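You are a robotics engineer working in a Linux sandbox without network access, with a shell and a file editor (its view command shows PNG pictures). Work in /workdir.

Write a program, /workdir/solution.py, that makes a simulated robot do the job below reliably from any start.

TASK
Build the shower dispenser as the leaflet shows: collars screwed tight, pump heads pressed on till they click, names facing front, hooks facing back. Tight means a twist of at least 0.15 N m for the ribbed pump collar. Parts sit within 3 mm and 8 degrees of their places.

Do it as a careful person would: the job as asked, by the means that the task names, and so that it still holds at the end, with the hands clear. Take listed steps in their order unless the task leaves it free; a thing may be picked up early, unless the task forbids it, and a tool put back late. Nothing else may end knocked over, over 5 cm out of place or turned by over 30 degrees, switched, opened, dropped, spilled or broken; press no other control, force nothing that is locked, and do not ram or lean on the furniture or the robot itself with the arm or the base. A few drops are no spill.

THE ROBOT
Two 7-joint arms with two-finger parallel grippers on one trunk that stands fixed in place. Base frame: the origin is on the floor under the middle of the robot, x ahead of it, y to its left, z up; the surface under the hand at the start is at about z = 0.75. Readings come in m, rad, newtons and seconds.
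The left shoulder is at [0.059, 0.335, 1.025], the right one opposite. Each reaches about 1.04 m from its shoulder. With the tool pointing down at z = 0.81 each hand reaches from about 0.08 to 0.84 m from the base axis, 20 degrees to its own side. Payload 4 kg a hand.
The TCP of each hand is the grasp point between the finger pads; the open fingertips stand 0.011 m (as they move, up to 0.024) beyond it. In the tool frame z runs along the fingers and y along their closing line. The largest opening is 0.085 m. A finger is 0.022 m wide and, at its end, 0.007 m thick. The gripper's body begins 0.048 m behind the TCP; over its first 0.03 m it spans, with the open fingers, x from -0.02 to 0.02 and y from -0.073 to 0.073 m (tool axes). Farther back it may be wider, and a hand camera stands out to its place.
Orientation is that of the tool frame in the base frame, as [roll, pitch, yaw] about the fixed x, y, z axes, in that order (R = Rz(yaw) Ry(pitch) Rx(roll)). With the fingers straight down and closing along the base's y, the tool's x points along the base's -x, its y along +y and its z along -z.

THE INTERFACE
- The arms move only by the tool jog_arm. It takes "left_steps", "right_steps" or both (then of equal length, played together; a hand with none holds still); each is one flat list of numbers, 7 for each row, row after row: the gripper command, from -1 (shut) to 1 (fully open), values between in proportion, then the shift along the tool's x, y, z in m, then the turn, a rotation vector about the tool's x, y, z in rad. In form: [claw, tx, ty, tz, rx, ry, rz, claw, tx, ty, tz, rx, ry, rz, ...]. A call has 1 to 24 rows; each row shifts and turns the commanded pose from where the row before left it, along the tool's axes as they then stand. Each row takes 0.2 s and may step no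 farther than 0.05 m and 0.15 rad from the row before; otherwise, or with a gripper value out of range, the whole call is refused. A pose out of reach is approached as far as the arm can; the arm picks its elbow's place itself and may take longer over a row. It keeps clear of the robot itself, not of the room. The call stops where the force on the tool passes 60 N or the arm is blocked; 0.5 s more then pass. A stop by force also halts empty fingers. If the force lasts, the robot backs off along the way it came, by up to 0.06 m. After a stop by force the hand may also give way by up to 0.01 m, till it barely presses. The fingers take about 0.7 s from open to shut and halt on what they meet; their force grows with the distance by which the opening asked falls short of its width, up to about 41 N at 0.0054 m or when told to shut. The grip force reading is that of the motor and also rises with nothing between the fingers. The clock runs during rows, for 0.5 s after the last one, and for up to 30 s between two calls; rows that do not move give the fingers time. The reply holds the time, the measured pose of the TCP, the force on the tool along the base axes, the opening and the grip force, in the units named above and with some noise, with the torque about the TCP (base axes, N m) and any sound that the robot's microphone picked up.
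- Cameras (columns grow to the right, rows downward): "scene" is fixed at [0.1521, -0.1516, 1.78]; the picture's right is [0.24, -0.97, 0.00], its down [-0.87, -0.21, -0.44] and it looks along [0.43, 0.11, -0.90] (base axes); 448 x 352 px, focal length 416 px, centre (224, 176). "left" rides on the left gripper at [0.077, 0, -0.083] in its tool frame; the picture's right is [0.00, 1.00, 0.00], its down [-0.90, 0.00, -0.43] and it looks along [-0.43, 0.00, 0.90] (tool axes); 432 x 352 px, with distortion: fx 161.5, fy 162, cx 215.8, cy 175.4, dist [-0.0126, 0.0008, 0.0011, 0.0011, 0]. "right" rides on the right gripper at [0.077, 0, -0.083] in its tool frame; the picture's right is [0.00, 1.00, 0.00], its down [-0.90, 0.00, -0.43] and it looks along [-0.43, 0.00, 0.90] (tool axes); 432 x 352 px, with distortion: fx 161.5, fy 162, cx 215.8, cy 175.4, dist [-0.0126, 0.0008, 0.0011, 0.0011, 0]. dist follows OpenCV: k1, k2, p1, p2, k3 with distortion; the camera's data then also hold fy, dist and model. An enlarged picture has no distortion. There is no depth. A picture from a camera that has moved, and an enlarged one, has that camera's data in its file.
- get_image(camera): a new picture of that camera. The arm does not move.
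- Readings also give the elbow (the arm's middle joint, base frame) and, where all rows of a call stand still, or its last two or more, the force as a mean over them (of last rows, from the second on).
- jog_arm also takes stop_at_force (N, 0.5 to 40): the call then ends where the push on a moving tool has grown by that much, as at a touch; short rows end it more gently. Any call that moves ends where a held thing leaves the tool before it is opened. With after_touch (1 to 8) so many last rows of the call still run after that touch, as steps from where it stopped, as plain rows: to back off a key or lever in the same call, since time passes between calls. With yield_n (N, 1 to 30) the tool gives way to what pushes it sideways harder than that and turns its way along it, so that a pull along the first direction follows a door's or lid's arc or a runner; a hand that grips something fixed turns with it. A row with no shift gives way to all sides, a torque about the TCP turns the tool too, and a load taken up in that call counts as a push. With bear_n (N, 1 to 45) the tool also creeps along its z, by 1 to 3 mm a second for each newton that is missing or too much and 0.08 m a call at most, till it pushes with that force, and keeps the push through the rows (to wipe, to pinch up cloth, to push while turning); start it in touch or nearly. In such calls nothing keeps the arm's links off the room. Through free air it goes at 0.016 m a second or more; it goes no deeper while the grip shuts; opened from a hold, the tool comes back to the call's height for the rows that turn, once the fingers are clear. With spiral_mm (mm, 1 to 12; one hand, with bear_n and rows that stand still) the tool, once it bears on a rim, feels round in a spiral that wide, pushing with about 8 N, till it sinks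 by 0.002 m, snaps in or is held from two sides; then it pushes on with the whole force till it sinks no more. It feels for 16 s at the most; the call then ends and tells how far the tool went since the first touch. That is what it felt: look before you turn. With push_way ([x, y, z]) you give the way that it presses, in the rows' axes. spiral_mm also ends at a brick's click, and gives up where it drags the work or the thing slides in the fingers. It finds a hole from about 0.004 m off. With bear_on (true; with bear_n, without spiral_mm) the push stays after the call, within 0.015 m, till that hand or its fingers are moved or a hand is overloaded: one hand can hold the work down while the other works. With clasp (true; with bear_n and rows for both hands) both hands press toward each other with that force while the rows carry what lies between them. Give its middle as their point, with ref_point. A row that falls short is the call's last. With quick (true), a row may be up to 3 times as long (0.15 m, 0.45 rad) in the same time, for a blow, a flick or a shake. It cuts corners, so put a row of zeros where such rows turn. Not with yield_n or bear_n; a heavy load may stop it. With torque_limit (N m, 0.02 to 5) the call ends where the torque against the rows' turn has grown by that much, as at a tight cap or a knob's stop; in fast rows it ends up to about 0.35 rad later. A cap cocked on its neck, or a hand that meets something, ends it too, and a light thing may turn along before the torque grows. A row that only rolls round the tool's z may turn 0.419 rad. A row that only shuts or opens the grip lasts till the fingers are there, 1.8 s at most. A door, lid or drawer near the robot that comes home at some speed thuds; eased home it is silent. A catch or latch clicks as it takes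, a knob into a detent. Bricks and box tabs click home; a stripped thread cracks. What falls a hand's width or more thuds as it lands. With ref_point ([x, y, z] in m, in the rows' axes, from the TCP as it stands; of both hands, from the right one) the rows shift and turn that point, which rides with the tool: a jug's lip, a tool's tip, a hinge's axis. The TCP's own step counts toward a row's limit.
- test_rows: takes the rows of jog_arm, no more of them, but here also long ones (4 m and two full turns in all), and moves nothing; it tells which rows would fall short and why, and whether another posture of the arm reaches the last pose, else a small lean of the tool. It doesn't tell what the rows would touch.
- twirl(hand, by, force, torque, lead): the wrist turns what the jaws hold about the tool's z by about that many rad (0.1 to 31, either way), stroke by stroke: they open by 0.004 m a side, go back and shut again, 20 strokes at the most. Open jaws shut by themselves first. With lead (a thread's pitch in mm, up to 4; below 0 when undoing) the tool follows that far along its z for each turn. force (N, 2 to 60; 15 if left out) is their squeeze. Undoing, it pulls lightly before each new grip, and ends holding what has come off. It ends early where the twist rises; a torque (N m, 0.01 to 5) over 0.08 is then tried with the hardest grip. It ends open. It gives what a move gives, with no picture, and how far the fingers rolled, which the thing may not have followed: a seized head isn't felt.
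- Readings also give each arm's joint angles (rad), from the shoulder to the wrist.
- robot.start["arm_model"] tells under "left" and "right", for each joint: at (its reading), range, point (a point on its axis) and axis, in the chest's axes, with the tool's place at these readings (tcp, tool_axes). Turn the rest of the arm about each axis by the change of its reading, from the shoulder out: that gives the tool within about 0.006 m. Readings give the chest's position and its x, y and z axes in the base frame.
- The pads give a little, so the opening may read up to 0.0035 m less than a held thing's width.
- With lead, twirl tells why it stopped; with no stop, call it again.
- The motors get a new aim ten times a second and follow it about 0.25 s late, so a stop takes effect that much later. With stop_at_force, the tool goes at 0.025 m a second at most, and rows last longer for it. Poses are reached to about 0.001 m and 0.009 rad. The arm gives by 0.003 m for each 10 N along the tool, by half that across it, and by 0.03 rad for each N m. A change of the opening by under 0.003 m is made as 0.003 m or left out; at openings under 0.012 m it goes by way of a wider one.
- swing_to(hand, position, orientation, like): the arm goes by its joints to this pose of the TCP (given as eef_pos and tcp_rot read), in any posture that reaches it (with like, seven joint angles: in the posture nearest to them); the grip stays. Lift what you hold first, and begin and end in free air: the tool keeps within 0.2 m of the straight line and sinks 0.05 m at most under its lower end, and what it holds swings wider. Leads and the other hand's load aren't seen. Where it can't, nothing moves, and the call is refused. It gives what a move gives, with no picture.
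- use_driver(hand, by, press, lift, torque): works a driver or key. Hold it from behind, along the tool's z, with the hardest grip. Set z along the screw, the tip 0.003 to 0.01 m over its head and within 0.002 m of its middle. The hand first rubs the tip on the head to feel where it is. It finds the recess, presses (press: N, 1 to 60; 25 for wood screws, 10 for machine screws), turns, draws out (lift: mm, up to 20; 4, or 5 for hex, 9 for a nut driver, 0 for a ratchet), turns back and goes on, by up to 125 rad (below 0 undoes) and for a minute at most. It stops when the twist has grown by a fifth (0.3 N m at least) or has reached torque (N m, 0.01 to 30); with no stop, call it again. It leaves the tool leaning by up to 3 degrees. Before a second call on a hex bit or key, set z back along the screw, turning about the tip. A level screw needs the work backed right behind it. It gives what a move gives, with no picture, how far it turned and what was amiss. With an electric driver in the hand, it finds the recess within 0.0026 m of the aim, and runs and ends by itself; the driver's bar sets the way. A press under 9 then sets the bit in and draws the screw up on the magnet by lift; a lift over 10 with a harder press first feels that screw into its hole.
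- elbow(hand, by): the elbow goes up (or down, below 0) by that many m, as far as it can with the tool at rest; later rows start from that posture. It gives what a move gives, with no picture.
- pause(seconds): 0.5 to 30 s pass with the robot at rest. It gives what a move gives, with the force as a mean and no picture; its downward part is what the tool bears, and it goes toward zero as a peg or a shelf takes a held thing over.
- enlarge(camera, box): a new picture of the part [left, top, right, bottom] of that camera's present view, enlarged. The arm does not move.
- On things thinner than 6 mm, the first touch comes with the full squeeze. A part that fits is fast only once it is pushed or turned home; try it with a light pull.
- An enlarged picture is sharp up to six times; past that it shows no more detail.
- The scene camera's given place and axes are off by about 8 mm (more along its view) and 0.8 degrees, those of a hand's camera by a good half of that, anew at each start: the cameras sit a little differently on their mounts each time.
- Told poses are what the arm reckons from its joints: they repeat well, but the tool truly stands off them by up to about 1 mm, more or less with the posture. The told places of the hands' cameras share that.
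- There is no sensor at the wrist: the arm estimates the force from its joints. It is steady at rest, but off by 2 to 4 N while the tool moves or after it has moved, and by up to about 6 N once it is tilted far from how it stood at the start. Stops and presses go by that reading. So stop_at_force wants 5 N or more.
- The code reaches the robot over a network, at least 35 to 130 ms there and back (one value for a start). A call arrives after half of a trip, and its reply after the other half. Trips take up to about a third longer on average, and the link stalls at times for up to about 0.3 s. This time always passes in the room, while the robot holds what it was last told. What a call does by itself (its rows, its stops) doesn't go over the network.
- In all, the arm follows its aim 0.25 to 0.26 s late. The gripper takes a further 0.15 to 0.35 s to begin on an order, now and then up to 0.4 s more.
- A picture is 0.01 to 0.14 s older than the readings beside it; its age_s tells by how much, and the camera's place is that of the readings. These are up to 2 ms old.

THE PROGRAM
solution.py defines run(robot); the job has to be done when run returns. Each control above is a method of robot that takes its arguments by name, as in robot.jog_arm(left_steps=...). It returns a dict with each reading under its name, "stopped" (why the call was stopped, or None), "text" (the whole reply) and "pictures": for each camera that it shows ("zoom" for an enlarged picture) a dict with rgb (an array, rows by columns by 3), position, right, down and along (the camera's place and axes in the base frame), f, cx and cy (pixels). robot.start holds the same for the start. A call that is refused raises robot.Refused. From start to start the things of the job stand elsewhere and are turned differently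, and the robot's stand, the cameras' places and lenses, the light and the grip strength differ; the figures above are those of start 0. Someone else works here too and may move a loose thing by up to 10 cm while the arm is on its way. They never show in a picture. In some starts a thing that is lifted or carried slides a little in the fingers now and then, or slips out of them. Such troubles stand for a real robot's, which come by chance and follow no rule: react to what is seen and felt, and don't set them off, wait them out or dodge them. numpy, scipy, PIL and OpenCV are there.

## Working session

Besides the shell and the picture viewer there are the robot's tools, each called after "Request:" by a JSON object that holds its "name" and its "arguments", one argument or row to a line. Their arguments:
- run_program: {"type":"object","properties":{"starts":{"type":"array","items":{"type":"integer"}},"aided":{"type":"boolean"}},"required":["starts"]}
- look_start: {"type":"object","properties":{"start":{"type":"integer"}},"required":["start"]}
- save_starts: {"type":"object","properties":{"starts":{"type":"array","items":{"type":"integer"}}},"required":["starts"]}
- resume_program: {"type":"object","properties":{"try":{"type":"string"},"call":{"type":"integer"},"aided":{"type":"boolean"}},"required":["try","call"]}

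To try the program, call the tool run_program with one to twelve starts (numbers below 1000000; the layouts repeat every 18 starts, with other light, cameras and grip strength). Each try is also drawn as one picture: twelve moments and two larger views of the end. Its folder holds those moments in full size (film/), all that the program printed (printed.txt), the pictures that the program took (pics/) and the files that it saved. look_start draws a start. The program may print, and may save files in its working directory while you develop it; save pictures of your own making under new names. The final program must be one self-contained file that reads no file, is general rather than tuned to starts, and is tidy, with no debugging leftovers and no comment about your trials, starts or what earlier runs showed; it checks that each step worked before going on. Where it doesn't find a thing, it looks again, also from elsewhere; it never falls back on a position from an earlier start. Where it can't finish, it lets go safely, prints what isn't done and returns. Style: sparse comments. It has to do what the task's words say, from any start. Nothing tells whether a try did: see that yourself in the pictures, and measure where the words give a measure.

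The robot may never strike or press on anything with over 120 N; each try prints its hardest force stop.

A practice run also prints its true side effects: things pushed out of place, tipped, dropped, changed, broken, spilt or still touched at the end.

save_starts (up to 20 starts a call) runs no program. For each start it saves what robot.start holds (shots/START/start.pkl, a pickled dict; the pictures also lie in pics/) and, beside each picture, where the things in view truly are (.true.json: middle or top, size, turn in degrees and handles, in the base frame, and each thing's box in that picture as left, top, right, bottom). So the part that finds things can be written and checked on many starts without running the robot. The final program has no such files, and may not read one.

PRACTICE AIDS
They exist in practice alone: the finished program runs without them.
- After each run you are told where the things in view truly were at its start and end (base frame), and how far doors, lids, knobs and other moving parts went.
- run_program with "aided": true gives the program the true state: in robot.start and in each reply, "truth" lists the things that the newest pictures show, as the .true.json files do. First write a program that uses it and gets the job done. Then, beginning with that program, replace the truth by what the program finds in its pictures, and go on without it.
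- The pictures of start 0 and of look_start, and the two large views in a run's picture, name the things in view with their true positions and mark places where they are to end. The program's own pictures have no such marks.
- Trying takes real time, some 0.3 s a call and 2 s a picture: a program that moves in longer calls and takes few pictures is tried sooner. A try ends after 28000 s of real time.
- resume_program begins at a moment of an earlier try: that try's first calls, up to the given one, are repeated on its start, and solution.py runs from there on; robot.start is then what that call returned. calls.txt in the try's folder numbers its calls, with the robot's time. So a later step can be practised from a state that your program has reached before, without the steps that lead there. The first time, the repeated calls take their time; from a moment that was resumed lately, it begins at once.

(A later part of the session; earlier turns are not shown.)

```bash
cd /workdir; cat src/d_hand.py; cat dev/tail.py; cat dev/log.sh
```

```text
class Link:
    """The robot and its newest readings."""

    def __init__(self, robot):
        self.robot, self.readings, self.heard = robot, robot.start, ""

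    def do(self, control, **arguments):
        self.readings = getattr(self.robot, control)(**arguments)
        self.heard += str(self.readings.get("heard", ""))
        return self.readings


class Hand:
    CAMERA = frame([0.077, 0, -0.083], np.array([[0, -0.903, -0.430], [1, 0, 0], [0, -0.430, 0.903]]))
    WRIST, REACH = 0.3095, 0.734  # from the tool back to the wrist, and from the shoulder to the wrist

    def __init__(self, link, name):
        self.link, self.name, self.side = link, name, 1 if name == "left" else -1
        self.shoulder, self.mount = np.array([0.06, 0.33 * self.side, 1.025]), np.zeros(6)
        self.aim, self.claw = self.pose, 1.0
        self.base = None  # the base's pose as this hand's camera and arm have it
        self.part = self.hold = None  # what it holds, and that part's pose in the tool frame
        self.width = 0.0

    def reading(self, key):
        return self.link.readings[f"{self.name}_{key}"]

    @property
    def pose(self):
        axes = Rotation.from_euler("xyz", self.reading("tcp_rot")).as_matrix()
        return frame(self.reading("eef_pos"), axes)

    @property
    def opening(self):
        return self.reading("opening")

    @property
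    def load(self):
        return self.pose @ self.hold

    def attitude(self, pose):
        """The tool's lean from straight down, and its yaw counted within the wrist's range."""
        lean = swing(-Z, pose[:3, 2])
        return turn_vector(lean), self.side * 2.35 + wrap(heading(lean.T @ pose[:3, :3] @ DOWN) - self.side * 2.35)

    def least_yaw(self, place):
        """How far the hand must be turned outward at a place for its last joint to stay in range."""
        x, y, _ = place - self.shoulder
        return np.arctan2(self.side * y, x) - 0.24

    def within_reach(self, pose, spare=0.0):
        """The pose, drawn toward the shoulder on its level if the arm is too short for it."""
        arm = pose[:3, 3] - self.WRIST * pose[:3, 2] - self.shoulder
        share = np.sqrt(max(0, (self.REACH - spare) ** 2 - arm[2] ** 2)) / np.hypot(*arm[:2])
        return shifted(pose, arm * [1, 1, 0] * min(0, share - 1))

    def suits(self, pose):
        """Whether the arm and the wrist can take up the pose."""
        lean, yaw = self.attitude(pose)
        least, spare = self.least_yaw(pose[:3, 3]), 0.6 * max(0, np.linalg.norm(lean) - 0.2)
        outward, above = unit((pose[:3, 3] - self.shoulder) * [1, 1, 0]), shifted(pose, 0.06 * Z)
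        return (least + spare < self.side * yaw < min(least, 0) + 5.3 - spare and np.linalg.norm(lean) < 58 * DEG
                and pose[:3, 2] @ outward > -0.45 and np.array_equal(self.within_reach(above, 0.01), above))

    def easy(self, place):
        return downward(place, self.side * max(0, self.least_yaw(place) + 0.3))

    def send(self, poses, **options):
        """Plays the poses as rows. True if the arm was stopped on the way."""
        for first in range(0, len(poses), 24):
            batch, rows, start = poses[first:first + 24], [], self.aim
            for pose in batch:
                step = inverse(self.aim) @ pose
                rows += [self.claw, *step[:3, 3], *turn_vector(step[:3, :3])]
                self.aim = pose
            stopped = self.link.do("jog_arm", **{f"{self.name}_steps": [float(v) for v in rows]}, **options)["stopped"]
            if stopped and self.part and "left the tool" in stopped:
                self.aim = self.pose
                self.lose()
            if stopped:
                way = unit(self.aim[:3, 3] - start[:3, 3])
                on_line = shifted(start, way * (way @ (self.pose[:3, 3] - start[:3, 3])))
                self.aim = on_line if self.near(on_line) else self.pose
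                return True
        return False

    def near(self, pose, slack=1.0):
        off = inverse(self.pose) @ pose
        return (np.linalg.norm(off[:3, 3]) < 1.8 * MM * slack
                and np.linalg.norm(turn_vector(off[:3, :3])) < 0.016 * slack)

    def path(self, targets, step):
        poses, start = [], self.aim
        lean, yaw = self.attitude(start)
        wrist = self.side * (2.5 - self.reading("joint angles")[6])
        yaw = wrist + wrap(yaw - wrist)
        for target in targets:
            new_lean, new_yaw = self.attitude(target)
            way = target[:3, 3] - start[:3, 3]
            angle = np.linalg.norm(new_lean - lean) + abs(new_yaw - yaw)
            n = int(max(1, np.ceil(np.linalg.norm(way) / step), np.ceil(angle / 0.135)))
            for t in np.arange(1, n + 1) / n:
                axes = turn(lean + t * (new_lean - lean)) @ turn(Z * (yaw + t * (new_yaw - yaw))) @ DOWN
                poses.append(frame(start[:3, 3] + t * way, axes))
            start, lean, yaw = target, new_lean, new_yaw
        return poses

    def go(self, *targets, step=0.04):
        """Moves through free air to the last target and comes to rest there."""
        targets = [self.within_reach(target) for target in targets]
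        for _ in range(4):
            if self.send(self.path(targets, step) + [targets[-1]] * 2):
                raise Lost(f"the {self.name} arm met something")
            if not self.near(self.aim):
                self.send([self.aim] * 4)
            if self.near(self.aim):
                return
            self.aim, targets = self.pose, targets[-1:]
        if not self.near(targets[-1], 3):
            raise Lost(f"the {self.name} arm can't reach its place")

    def trim(self, point, place, ways=(1, 1, 0)):
        """Brings a point fixed to the tool to a place. The arm ignores steps much under a millimetre."""
        for tolerance in (0.5 * MM, 1.1 * MM):
            error = (place - apply(self.pose, point)) * ways
            if np.linalg.norm(error) > tolerance:
                self.send([shifted(self.aim, error)] * 2)

    def feel(self, by, force=6, step=2 * MM):
        """Moves till a touch. True if there was one."""
        return self.send(self.path([shifted(self.aim, by)], step), stop_at_force=force)

    def push(self, way, force):
        """Presses straight down. A load bends the arm outward, so past the way to go the aim leans back."""
        there = shifted(self.aim, -way * Z)
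        outward = unit((there[:3, 3] - self.shoulder) * [1, 1, 0])
        poses = self.path([there, shifted(there, -0.032 * (Z + 0.15 * outward))], 3 * MM)
        self.send(poses, **({"stop_at_force": force} if force <= 40 else {}))

    def grip(self, opening):
        self.claw = float(np.clip(opening / 0.0425 - 1, -1, 1))
        self.send([self.aim])

    def lose(self):
        part, self.part = self.part, None
        raise Slipped(f"the {part} has slipped out")

    def check_grip(self):
        if self.opening < max(self.width - 3.5 * MM, self.part.kind.squeeze + 1.5 * MM):
            self.lose()

    def let_go(self):
        self.part = None
        self.grip(self.width + 9 * MM)

    def sight_pads(self):
        """Corrects the camera's mount sideways by where the shut pads appear."""
        view = self.look(apply(self.pose, PADS.cloud))
        view.fingers = Shape()
        pose = fit(PADS, view.tool, [view], [0.5 * MM, 2 * MM, 0.5 * MM, 0, 0, 0], view.tool[:3, :3], 2 * MM)
        if support(PADS, pose, [view]) > 0.4:
            self.mount[0] -= (inverse(view.tool) @ pose)[1, 3]

    def look(self, points, border=8 * MM):
        """An enlarged picture that takes in the points."""
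        points = np.reshape(points, (-1, 3))
        camera = self.pose @ self.CAMERA @ frame(self.mount[:3], turn(self.mount[3:]))
        local = apply(inverse(camera), points)
        depth = np.maximum(local[:, 2:], 0.02)
        size, f = np.array([432, 352]), 161.5
        low = np.clip(((local[:, :2] - border) / depth).min(0) * f + size / 2, 0, size)
        high = np.clip(((local[:, :2] + border) / depth).max(0) * f + size / 2, 0, size)
        half = size * np.clip(((high - low) / size).max(), 1 / 6, 0.9) / 2
        middle = np.clip((low + high) / 2, half, size - half)
        box = [int(round(v)) for v in (*(middle - half), *(middle + half))]
        picture = self.link.robot.enlarge(camera=self.name, box=box)["pictures"]["zoom"]
        return View(picture, self.mount, self.pose, self.opening)


# ---- dev logging ----
import pickle as _pk, time as _tm
np.set_printoptions(precision=1, suppress=True, linewidth=200)
_LOG = {'views': [], 'fits': [], 'truth': [], 'calls': []}; _S = {'calls': 0, 'depth': 0, 'last': None}
_NAMES = {id(v): k for k, v in list(globals().items()) if isinstance(v, Shape)}
def _d(T):
    if T is None: return 'None'
    return '[%.1f %.1f %.1f|%.1f %.1f %.1f]' % (*(T[:3, 3] * 1000), *(Rotation.from_matrix(T[:3, :3]).as_euler('xyz') / DEG))
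def _f(x):
    if isinstance(x, Part): return f'{x}{_d(x.pose)}q{x.quality:.2f}'
    if isinstance(x, Hand): return x.name[0]
    if isinstance(x, Kind): return x.name
    if isinstance(x, np.ndarray): return _d(x) if x.shape == (4, 4) else (str(x * 1000) if x.size < 7 else '..')
    if isinstance(x, (list, tuple)): return '(' + ' '.join(_f(v) for v in x[:5]) + ')'
    if isinstance(x, float): return '%.4f' % x
    if isinstance(x, (View, Rest, Shape)): return type(x).__name__[0]
    return str(x)
_OUT = open('log.txt', 'w')
def _say(*a): _OUT.write('%d/%d ' % (_S['calls'], len(_LOG['views'])) + ' ' * _S['depth'] + ' '.join(map(str, a)) + '\n'); _OUT.flush()
_init = View.__init__
def _vinit(self, picture, mount, tool, opening):
    _init(self, picture, mount, tool, opening); self.n = len(_LOG['views'])
    _LOG['views'].append(dict(pic={k: v for k, v in picture.items() if k != 'rgb'}, mount=mount, tool=tool, opening=opening))
View.__init__ = _vinit
_sup = support
def support(shape, pose, views, floor=-np.inf, others=()):
    q = _sup(shape, pose, views, floor, others)
    _LOG['fits'].append(dict(shape=_NAMES.get(id(shape)), pose=pose, views=[v.n for v in views], floor=floor, q=q)); return q
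_spot = spot
def spot(kind, *a, **k):
    t = _tm.process_time(); r = _spot(kind, *a, **k); _say('spot %.1fs' % (_tm.process_time() - t), _f(r[:5])); return r
class _Rob:
    def __init__(s, r): s.r = r; s.start = r.start; s.Refused = r.Refused
    def __getattr__(s, n):
        def call(**k):
            rep = getattr(s.r, n)(**k); _S['calls'] += 1
            if n == 'enlarge':
                _LOG['truth'].append(rep.get('truth'))
            h = k.get('hand') or ('left' if 'left_steps' in k else 'right')
            extra = [l[:200] for l in rep['text'].split('\n') if not l.startswith(('left_', 'right_', 'chest', 'clock', 'left joints', 'right joints', 'truth', 'stops so far'))] if n != 'enlarge' else []
            if 'torque_limit' in k: extra = ['STOP' if rep['stopped'] else '', 'T%.2f yaw%.0f' % (rep[h + '_ft_torque'][2], rep[h + '_tcp_rot'][2] / DEG)] + extra[1 if rep['stopped'] else 0:]
            _LOG['calls'].append({q: rep.get(q) for q in [h + w for w in ('_eef_pos', '_tcp_rot', '_opening', '_contact_force', '_joint angles', '_grip_force')] + ['clock', 'stopped']})
            if extra or 'stop_at_force' in k and k['stop_at_force'] > 10:
                _say('>', n, k.get('stop_at_force', ''), np.array(rep[h + '_eef_pos']) * 1000, 'w%.1f' % (rep[h + '_opening'] * 1000), 'F', rep[h + '_contact_force'], ['touch' if 'changed by as much' in l else l for l in extra])
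            return rep
        return call
def _wrap(cls, name, before=False):
    fn = getattr(cls, name)
    def w(self, *a, **k):
        if before: _say('*' + name, *map(_f, a), 't=%.0f' % self.link.readings.get('clock', 0))
        _S['depth'] += 1
        try: r = fn(self, *a, **k)
        except Trouble as e:
            _say('!!', name, e, 'w%.1f' % (a[0].opening * 1000), _d(a[0].pose)); raise
        finally: _S['depth'] -= 1
        h = a[0]
        if name == 'look_in_hand': _say('LIH', h.part, 'q%.2f' % h.part.quality, _d(h.hold), 'w%.1f' % (h.opening * 1000))
        elif name == 'aim_at': _say('seat', _d(r))
        elif name == 'lower_in': _say('lower_in over %.1f' % (self.height_over(h, a[1]) * 1000), 'off', (h.load - a[1])[:2, 3] * 1000)
        elif name == 'screw': _say('screw over %.1f' % (self.height_over(h, a[1]) * 1000))
        elif name == 'check_base': _say('base', r, 'q%.2f' % _LOG['fits'][-1]['q'], _d(h.base))
        elif not before: _say(name, *map(_f, a[1:]), '->', _f(r))
        if name in ('look_in_hand', 'inspect', 'look_closely') and _LOG['truth'] and _LOG['truth'][-1]:
            _q, _p = (h.part, h.load) if name == 'look_in_hand' else (a[1], a[1].pose)
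            _m = apply(_p, _q.kind.shape.middle); _t = _LOG['truth'][-1]
            _t = _t['things'] if isinstance(_t, dict) else _t
            _t = min(_t, key=lambda t: np.linalg.norm(t['centre'] - _m) + (_q.kind.name.split()[-1] != t['name'].split()[-1]))
            _say('   true-est', _t['name'], (_t['centre'] - _m) * 1000, 'yaw', _t['yaw'], 'tilt', _t['tilt'])
        if name == 'calibrate': _say('mount', h.mount * 1000, 'base', _d(h.base))
        return r
    setattr(cls, name, w)
for _n in ('calibrate', 'read_leaflet', 'look_closely', 'look_in_hand', 'inspect', 'lower_in', 'screw', 'check_base', 'press', 'aim_at', 'free_place', 'find_top'): _wrap(Job, _n)
for _n in ('mount_part', 'pick', 'put', 'search', 'put_down', 'survey'): _wrap(Job, _n, True)
_run = run
def run(robot):
    t = _tm.time()
    try: _run(_Rob(robot))
    finally:
        _pk.dump(_LOG, open('log.pkl', 'wb')); print('real %.0f cpu %.0f' % (_tm.time() - t, _tm.process_time()))
#!/bin/bash
# log.sh RUNDIR from to : compact log
sed -n "${2:-1},${3:-9999}p" /workdir/runs/$1/log.txt | sed -e "s/name plate/plate/g; s/neck seal/seal/g; s/dispenser //g; s/jog_arm //; s/None//g; s/ -> *$//; s/-0\.0\b/0/g; s/\b0\.0\b/0/g; s/\['touch'\]//" | cut -c1-${4:-200}
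```

```bash
cd /workdir; cat src/c_vision.py
```

```text
class View:
    """An undistorted picture. mount is the camera's error (shift, turn), shared with its hand."""

    def __init__(self, picture, mount, tool, opening):
        self.rgb = picture["rgb"]
        self.smooth = cv2.GaussianBlur(self.rgb.astype(np.float32), (0, 0), 0.9)
        self.f, self.centre = picture["f"], np.array([picture["cx"], picture["cy"]]) - 0.5
        u, _, v = np.linalg.svd(np.c_[picture["right"], picture["down"], picture["along"]])
        self.told = frame(picture["position"], u @ v)
        self.mount, self.tool = mount, tool
        self.fingers = Shape(fillers=gripper_boxes(opening))
        gx, gy = (cv2.Sobel(self.smooth, cv2.CV_32F, *d) / 8 for d in ((1, 0), (0, 1)))
        doubled = np.dstack([(gx * gx - gy * gy).mean(2), 2 * (gx * gy).mean(2)])
        power = np.linalg.norm(doubled, axis=2, keepdims=True)
        self.faint = max(1.5, 2.5 * np.sqrt(np.percentile(power, 40)))
        self.directions = doubled / (power + self.faint ** 2)
        self.fields = {}
        self.busy = cv2.blur(np.linalg.norm(self.directions, axis=2), (9, 9))
        greys = self.smooth[np.ptp(self.smooth, axis=2) < 0.25 * self.smooth.max(2)]
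        cast = unit(np.median(greys, axis=0) + 1) * 3 ** 0.5 if len(greys) > 2000 else 1
        self.hue, self.saturation, self.value = cv2.split(
            cv2.cvtColor(np.float32(self.smooth / cast / 255), cv2.COLOR_RGB2HSV))
        self.tinted = {colour: self.tint(colour, COLOURS[colour][2]) for colour in COLOURS}

    def tint(self, colour, saturation):
        low, high, _ = COLOURS[colour]
        return np.float32((self.hue > low) & (self.hue < high) & (self.saturation > saturation) & (self.value > 0.08))

    def filled(self, colour, point):
        """Where the colour shows, with holes up to a bottle neck's width near the point filled in."""
        size = int(0.022 / self.pixel_size(point)) | 1
        return cv2.morphologyEx(self.tinted[colour], cv2.MORPH_CLOSE, np.ones((size, size)))

    def edge_field(self, reach):
        """For eight ways that an edge may run: how clearly one passes within so many pixels."""
        if reach not in self.fields:
            angles = np.arange(8) * np.pi / 4
            field = np.float32([self.directions @ (np.cos(a), np.sin(a)) for a in angles]).clip(0) ** 2
            disc = cv2.getStructuringElement(cv2.MORPH_ELLIPSE, (2 * reach + 1,) * 2)
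            field = np.array([cv2.dilate(layer, disc) for layer in field])
            field -= 0.6 * np.array([cv2.blur(layer, (4 * reach + 7,) * 2) for layer in field])
            field[:, [0, -1]] = field[:, :, [0, -1]] = np.nan
            self.fields[reach] = field
        return self.fields[reach]

    @property
    def camera(self):
        return self.told @ frame(self.mount[:3], turn(self.mount[3:]))

    def project(self, points):
        local = apply(inverse(self.camera), points)
        return local[..., :2] / np.maximum(local[..., 2:], 1e-3) * self.f + self.centre

    def on_level(self, pixels, height):
        camera = self.camera
        rays = np.c_[(np.reshape(pixels, (-1, 2)) - self.centre) / self.f, np.ones(np.size(pixels) // 2)]
        rays = rays @ camera[:3, :3].T
        return camera[:3, 3] + rays * ((height - camera[2, 3]) / np.minimum(rays[:, 2], -1e-3))[:, None]

    def shows(self, points, margin=0.3 * MM):
        pixels = self.project(points)
        inside = ((pixels > 2) & (pixels < np.array(self.rgb.shape[1::-1]) - 3)).all(-1)
        to_tool = inverse(self.tool)
        return inside & ~self.fingers.hides(apply(to_tool, points), apply(to_tool, self.camera[:3, 3]), margin)

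    def pixel_size(self, point):
        return max(apply(inverse(self.camera), point)[2], 0.02) / self.f

    def read(self, image, points):
        return sample(image, self.project(points)[None])[0]

    def edges_of(self, shape, pose, floor=-np.inf, others=(), anywhere=False):
        """The shape's edge points in sight (in its own frame) and the picture's normals there."""
        eye = self.camera[:3, 3]
        edges = shape.seen_from(apply(inverse(pose), eye))
        points = apply(pose, edges[:, :3])
        keep = points[:, 2] > floor
        if not anywhere:
            keep &= self.shows(points)
        for other, at in others:
            keep &= ~other.hides(apply(inverse(at), points), apply(inverse(at), eye), -0.5 * MM)
        tangents = self.project(points + MM * edges[:, 3:] @ pose[:3, :3].T) - self.project(points)
        keep &= np.linalg.norm(tangents, axis=1) > 0.15 * MM / self.pixel_size(pose[:3, 3])
        return edges[keep, :3], unit(tangents[keep, ::-1] * [1, -1])

    def nearest_edges(self, pixels, normals, reach):
        """How far along each normal the likeliest edge lies, and how clear it is (0 to 1)."""
        steps = np.arange(-np.ceil(reach) - 1, np.ceil(reach) + 1.1, 0.5)
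        line = pixels[:, None] + steps[:, None] * normals[:, None]
        aside = 1.5 * (normals[:, ::-1] * [1, -1])[:, None]
        left, middle, right = (sample(self.smooth, line + k * aside) for k in (-1, 0, 1))
        mean = (left + middle + right) / 3
        across = np.sqrt(((mean[:, 2:] - mean[:, :-2]) ** 2).mean(2))
        lengthwise = np.sqrt(((right - left)[:, 1:-1] ** 2).mean(2)) / 3
        a, b, c = across[:, :-2], across[:, 1:-1], across[:, 2:]
        clear = b ** 2 / (b ** 2 + self.faint ** 2 + (2.5 * lengthwise[:, 1:-1]) ** 2) * ((b >= a) & (b > c))
        steps = steps[2:-2]
        best = np.argmax(clear * b ** 0.3 * np.exp(-(steps / reach) ** 2), axis=1)
        a, b, c, clear = (v[np.arange(len(best)), best] for v in (a, b, c, clear))
        return steps[best] + 0.25 * np.clip((a - c) / np.minimum(a - 2 * b + c, -1e-6), -2, 2), clear


def sample(image, pixels):
    pixels = np.clip(pixels, -10, 2000).astype(np.float32)
    return cv2.remap(image, pixels[..., 0], pixels[..., 1], cv2.INTER_LINEAR, borderMode=cv2.BORDER_REPLICATE)


def both_ways(normals):
    """Weights for the edges that run mainly one way and for those across them: one long line is no match."""
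    return (normals @ np.linalg.eigh(normals.T @ normals)[1]) ** 2


def balanced(total, count):
    count = count + 1e-9
    return np.prod((total.clip(0) / count) ** (0.2 + 0.6 * count / count.sum(-1, keepdims=True)), axis=-1)


def support(shape, pose, views, floor=-np.inf, others=()):
    """The share of the shape's edges that the pictures bear out; less if little of it is in sight."""
    total, count, possible = np.zeros(2), np.zeros(2), 0
    for view in views:
        points, normals = view.edges_of(shape, pose, floor, others)
        possible = max(possible, len(view.edges_of(shape, pose, floor, anywhere=True)[0]))
        if len(points):
            slack = max(0.9, 0.4 * MM / view.pixel_size(pose[:3, 3]))
            offsets, clear = view.nearest_edges(view.project(apply(pose, points)), normals, 1.5 * slack)
            weights = both_ways(normals)
            total += (clear * np.exp(-0.5 * (offsets / slack) ** 2)) @ weights
            count += weights.sum(0)
    return float(balanced(total, count) * min(1, count.sum() / (0.45 * possible + 1)))


def fit(shape, pose, views, spread, axes=np.eye(3), reach=2.5 * MM, floor=-np.inf, others=(), mount_spread=None,
        pivot=None):
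    """Moves the pose onto the pictures' edges. spread: how far it may be off along and about the given axes.

    With mount_spread the camera's mount is corrected as well.
    """
    pivot = apply(pose, shape.middle) if pivot is None else pivot
    spread = np.r_[spread, [] if mount_spread is None else mount_spread] + 1e-7
    start, state, first_mount = pose, np.zeros(len(spread)), views[0].mount.copy()
    for window in np.r_[np.geomspace(reach, 0.6 * MM, 7), 0.5 * MM, 0.5 * MM]:
        rows, errors = [np.diag(1 / spread)], [-state / spread]
        for view in views:
            points, normals = view.edges_of(shape, pose, floor, others)
            if len(points) < 5:
                continue
            points, camera, size = apply(pose, points), view.camera, view.pixel_size(pivot)
            span = max(1.5, window / size)
            offsets, clear = view.nearest_edges(view.project(points), normals, span)
            local = apply(inverse(camera), points)
            slope = np.c_[normals, -(normals * local[:, :2]).sum(1) / local[:, 2]] * view.f / local[:, 2:]
            world = slope @ camera[:3, :3].T
            columns = [world @ axes, np.cross(points - pivot - axes @ state[:3], world) @ axes]
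            if mount_spread is not None:
                columns += [-slope, -np.cross(local, slope)]
            weight = np.sqrt(clear / (1 + (2.5 * offsets / span) ** 2)) / max(0.7, 0.6 * span)
            rows.append(np.hstack(columns) * weight[:, None])
            errors.append(offsets * weight)
        state += np.linalg.lstsq(np.vstack(rows) * spread, np.concatenate(errors), rcond=None)[0] * spread
        pose = frame(pivot + axes @ state[:3], turn(axes @ state[3:6])) @ shifted(start, -pivot)
        if mount_spread is not None:
            views[0].mount[:] = first_mount + state[6:]
    return pose


def match(shape, poses, shifts, views, slack, floor=-np.inf, others=(), points_used=70):
    """Rough scores for every pose moved by every shift, from how the pictures' edges run."""
    total, count = np.zeros((2, len(poses), len(shifts), 2))
    for view in views:
        centre = apply(poses[0], shape.middle)
        if not view.shows(centre + shifts, -3 * MM).any():
            continue
        field = view.edge_field(int(np.clip(round(slack / view.pixel_size(centre) - 0.3), 0, 6)))
        to_camera = inverse(view.camera)
        moves = (shifts @ to_camera[:3, :3].T).astype(np.float32)
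        for i, pose in enumerate(poses):
            points, normals = view.edges_of(shape, pose, floor, others, anywhere=True)
            if len(points) < 5:
                continue
            chosen = np.linspace(0, len(points) - 1, min(points_used, len(points))).astype(int)
            ways = np.round(np.arctan2(normals[chosen, 1], normals[chosen, 0]) * 8 / np.pi).astype(int) % 8
            local = apply(to_camera @ pose, points[chosen]).astype(np.float32) + moves[:, None]
            columns, rows = (np.clip(local[..., k] / local[..., 2] * view.f + (view.centre[k] + 0.5), 0,
                                     field.shape[2 - k] - 1).astype(np.int32) for k in (0, 1))
            seen, weights = field[ways, rows, columns], both_ways(normals[chosen]) / len(chosen)
            total[i] += np.nan_to_num(seen) @ weights
            count[i] += np.isfinite(seen) @ weights
    return balanced(total, count) * (1 - 0.6 * np.exp(-count.sum(2)))


def colour_share(shape, pose, colour, views, floor=-np.inf, others=()):
    """The share of the shape that shows the colour, where no other bottle is in line with it."""
    points = apply(pose, shape.middle + 0.7 * (shape.cloud - shape.middle))
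    points, seen = points[points[:, 2] > floor + 2 * MM], []
    for view in views:
        eye, keep = view.camera[:3, 3], view.shows(points)
        for other, at in others:
            if other is BOTTLE:
                keep &= ~other.hides(apply(inverse(at), 2 * points - eye), apply(inverse(at), eye), 2 * MM)
        seen += list(view.read(view.tinted[colour], points)[keep])
    return np.mean(seen) if len(seen) > 0.2 * len(points) else 0.0


def candidates(shape, rest, level, views, low, high, colour=None, grid=2.5 * MM, yaws=None, tile=0.09):
    """(score, pose) of the best match in each patch where the shape's middle may lie between low and high."""
    if yaws is None:
        spread = np.linalg.norm(((shape.cloud - shape.middle) @ rest.axes.T)[:, :2], axis=1).max()
        yaws = np.linspace(0, rest.period, max(1, round(rest.period * spread / (1.7 * grid))), endpoint=False)
    in_sight = shape.cloud[(shape.cloud @ rest.axes.T)[:, 2] + rest.height > rest.hidden]
    middle = (in_sight.min(0) + in_sight.max(0)) / 2
    height = level + rest.height + (rest.axes @ middle)[2]
    steps = np.arange(-tile / 2, tile / 2, grid)
    all_shifts = np.array([(a, b, 0) for a in steps for b in steps])
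    found = []
    for x, y in itertools.product(*(np.arange(a, b, tile) + tile / 2 for a, b in zip(low, high))):
        places = all_shifts + (x, y, height)
        likely, sighted = np.zeros(len(places)), np.zeros(len(places))
        for view in views:
            size = max(3, int(2 * shape.radius / view.pixel_size(places[0])))
            hint = view.filled(colour, places[0]) if colour else cv2.dilate(view.busy, np.ones((size // 2 + 1,) * 2))
            sighted += view.shows(places)
            likely += view.shows(places) * view.read(hint, places)
        shifts = all_shifts[(likely > (0.6 if colour else 0.3) * sighted) & (places[:, :2] <= high).all(1)]
        if not len(shifts):
            continue
        turns = [turn(Z * yaw) @ rest.axes for yaw in yaws]
        poses = [frame((x, y, height) - axes @ middle, axes) for axes in turns]
        scores = match(shape, poses, shifts, views, grid / 2, level + rest.hidden)
        for _ in range(3):
            i, k = np.unravel_index(scores.argmax(), scores.shape)
            if scores[i, k] > 0.08:
                found.append((scores[i, k], shifted(poses[i], shifts[k])))
            scores[:, np.linalg.norm(shifts - shifts[k], axis=1) < 4 * grid] = 0
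    return sorted(found, key=lambda c: -c[0])


def refined(kind, rest, level, pose, views, colour=None, reach=3 * MM, others=()):
    """The part fitted near the pose, as it rests."""
    floor = level + rest.hidden
    spread = [4 * MM, 4 * MM, 0.3 * MM + 0.03 * rest.play, rest.play, rest.play, 0.15 if rest.period else 0]
    others = [(shape, at) for shape, at in others if shape.gap(apply(inverse(at), pose[None, :3, 3])) < 0.15]
    pose = fit(kind.shape, pose, views, spread, reach=reach, floor=floor, others=others)
    quality = support(kind.shape, pose, views, floor, others)
    cloud = apply(pose, kind.shape.cloud)
    cloud = cloud[cloud[:, 2] > floor + 3 * MM]
    if any((shape.gap(apply(inverse(at), cloud)) < MM).mean() > 0.1 for shape, at in others):
        quality = 0
    if colour:
        quality *= min(1, colour_share(kind.shape, pose, colour, views, floor, others) / 0.7)
    return Part(kind, pose, rest, quality, colour)


def coloured_bodies(colour, level, views, low, high, step=6 * MM):
    """The middles of bottle-sized spaces that show the colour from every side."""
    spans = [np.arange(a, b, step) for a, b in zip((*low, level - 0.01), (*high, level + 0.13))]
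    grid = np.stack(np.meshgrid(*spans, indexing="ij"), -1)
    points, (hits, seen) = grid.reshape(-1, 3), np.zeros((2, grid[..., 0].size))
    for view in views:
        shown = view.shows(points)
        mask = view.filled(colour, view.on_level(view.centre, level + 0.06)[0])
        seen += shown
        hits += shown * sample(mask, view.project(grid).reshape(len(grid), -1, 2)).ravel()
    full = uniform_filter(np.float32((hits > 0.7 * seen) & (seen > 1)).reshape(grid.shape[:3]), 9, mode="constant")
    middles, full = [], full.ravel()
    while full.max() > 0.4 and len(middles) < 2:
        near = np.linalg.norm(points - points[full.argmax()], axis=1) < 0.07
        middles.append(points[near & (full > 0.85 * full.max())].mean(0))
        full[near] = 0
    return middles


def askew_bottles(colour, level, views, low, high, others):
    """Bottles in any attitude and at any height."""
    attitudes = [turn(Z * bearing) @ turn(Y * tilt) @ turn(Z * (roll - bearing))
                 for tilt in np.arange(0, 106, 15) * DEG for roll in np.arange(0, 90, 18) * DEG
                 for bearing in np.linspace(0, WHOLE, max(1, round(22 * np.sin(tilt))), endpoint=False)]
    across, upward = np.arange(-10, 11, 4) * MM, np.arange(-21, 15, 7) * MM
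    shifts, parts = np.array(list(itertools.product(across, across, upward))), []
    for middle in coloured_bodies(colour, level, views, low, high):
        near = sorted(views, key=lambda v: -v.shows(middle + 2 * shifts).mean() / v.pixel_size(middle))[:4]
        poses = [frame(middle - axes @ BOTTLE.middle, axes) for axes in attitudes]
        scores = match(BOTTLE, poses, shifts, near, 2.5 * MM)
        for i in np.argsort(-scores.max(1))[:16]:
            pose = fit(BOTTLE, shifted(poses[i], shifts[scores[i].argmax()]), near, [6 * MM] * 3 + [0.15] * 3,
                       reach=6 * MM)
            rest = Rest((pose[2, 3] - level) / MM, pose[:3, :3], play=3)
            parts.append(refined(BOTTLES, rest, level, pose, views, colour, 3 * MM, others))
            parts[-1].quality -= 0.03
    return parts


def spot(kind, level, views, low, high, colour=None, others=(), anyhow=False, tries=20):
    """Possible parts of a kind in the pictures, the best first and no two in one place."""
    grid, parts = 3.5 * MM if kind is BOTTLES else 2.5 * MM, []
    rests = kind.rests(anyhow or kind is BOTTLES)
    for rest in rests:
        guesses = candidates(kind.shape, rest, level, views, low, high, colour, grid)[:tries // min(3, len(rests))]
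        parts += [refined(kind, rest, level, pose, views, colour, 1.3 * grid, others) for _, pose in guesses]
    if kind is BOTTLES and not any(part.quality > 0.57 for part in parts):
        parts += askew_bottles(colour, level, views, low, high, others)
    distinct = []
    for part in sorted(parts, key=lambda p: -p.quality):
        if all(np.linalg.norm(part.middle - other.middle) > kind.shape.radius for other in distinct):
            distinct.append(part)
    return distinct


def held_pose(kind, hold, view):
    """The held part's pose in the tool frame, and its quality. It may have slid or swung between the pads."""
    shape, axes = kind.shape, view.tool[:3, :3]
    pivot = apply(view.tool, 16 * MM * Z)

    def guesses(axis, angles, shifts, count=3):
        poses = [frame(pivot, turn(axis * a * DEG)) @ shifted(start, -pivot) for a in angles]
        scores = match(shape, poses, shifts, [view], 0.4 * MM, points_used=150)
        best = np.unravel_index(np.argsort(-scores, None)[:count], scores.shape)
        return [shifted(poses[i], shifts[k]) for i, k in zip(*best)]

    def best_of(poses, aside=0.3 * MM, along=MM, swinging=0.002):
        spread = [aside, MM, along, 0.1 * shape.radius, swinging, 0.004]
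        poses = [fit(shape, pose, [view], spread, axes, 1.2 * MM, pivot=pivot) for pose in poses]
        return max(((support(shape, pose, [view]), pose) for pose in poses), key=lambda entry: entry[0])

    start, steps = view.tool @ hold, np.arange(-2, 2.1, 0.5)
    rolls = steps if kind in (PUMPS, HOOKS) else [0]
    quality, pose = best_of([start] + guesses(axes[:, 0], rolls, np.outer(steps, MM * axes[:, 1])), along=0.3 * MM)
    down = np.outer(np.arange(-3, 14), -MM * Z)
    for other, margin in ((best_of(guesses(Z, [0], down)), 0.08),
                          (best_of(guesses(axes[:, 1], range(-16, 17), down), swinging=0.02), 0.15)):
        if other[0] > quality + margin:
            quality, pose = other
    if quality < 0.5:
        anywhere = np.vstack([down + axes[:, 0] * x * MM for x in range(-7, 8)])
        other = best_of(guesses(axes[:, 1], range(-24, 25), anywhere, 12), MM, MM, 0.02)
        if other[0] > quality + 0.08:
            quality, pose = other
    return inverse(view.tool) @ pose, quality


def lettering(pose, view):
    """The face of a name plate that is in view (-1 or 1 along its x), and the height of the white letters on it."""
    side = np.sign(apply(inverse(pose), view.camera[:3, 3])[0])
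    spots = np.array(list(itertools.product([2 * side], np.arange(-14, 14, 0.4), np.arange(4, 32, 0.4)))) * MM
    saturation, white = (view.read(image, apply(pose, spots)) for image in (view.saturation, view.smooth.min(2)))
    letters = (saturation < 0.55 * np.median(saturation)) | (white > 1.4 * np.median(white) + 10)
    return side, np.median(spots[letters, 2]) if letters.mean() > 0.04 else None
```

```bash
cd /workdir; ls runs; ls runs/017*; cat dev/build.py; cat dev/sub.py
```

```text
002_start1
003_start0
004_start1
005_start1
006_start1
007_start1
008_start1
009_start19
009_start23
009_start25
010_start19
010_start23
010_start25
011_start19
012_start19
013_start11
014_start21
014_start24
014_start28
014_start29
014_start36
014_start37
015_start28
016_start38
016_start39
016_start40
016_start41
016_start42
016_start43
016_start44
016_start45
016_start48
016_start49
016_start50
016_start54
017_start38
017_start39
017_start41
017_start43
017_start44
017_start50
runs/017_start38:
calls.txt
film
film.png
log.pkl
log.txt
pics
printed.txt
solution.py

runs/017_start39:
calls.txt
film
film.png
log.pkl
log.txt
pics
printed.txt
solution.py

runs/017_start41:
calls.txt
film
film.png
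log.pkl
log.txt
pics
printed.txt
solution.py

runs/017_start43:
calls.txt
film
film.png
log.pkl
log.txt
pics
printed.txt
solution.py

runs/017_start44:
calls.txt
film
film.png
log.pkl
log.txt
pics
printed.txt
solution.py

runs/017_start50:
calls.txt
film
film.png
log.pkl
log.txt
pics
printed.txt
solution.py
import glob,sys
s=''.join(open(f).read() for f in sorted(glob.glob('/workdir/src/*.py')))
if 'final' not in sys.argv: s+=open('/workdir/dev/tail.py').read()
for f in sys.argv[1:]:
    if f!='final': s+=open(f).read()
compile(s,'s','exec');open('/workdir/solution.py','w').write(s)
def sub(p,*pairs):
    p='/workdir/'+p;s=open(p).read()
    for a,b in pairs:
        assert s.count(a)==1,(p,a,s.count(a))
        s=s.replace(a,b)
    open(p,'w').write(s)
def cut(p,a,b,new):
    "replace from the start of a up to the start of b (None = end)"
    p='/workdir/'+p;s=open(p).read();assert s.count(a)==1,(a,s.count(a));i=s.index(a);k=len(s) if b is None else s.index(b,i+1)
    open(p,'w').write(s[:i]+new+s[k:])
```

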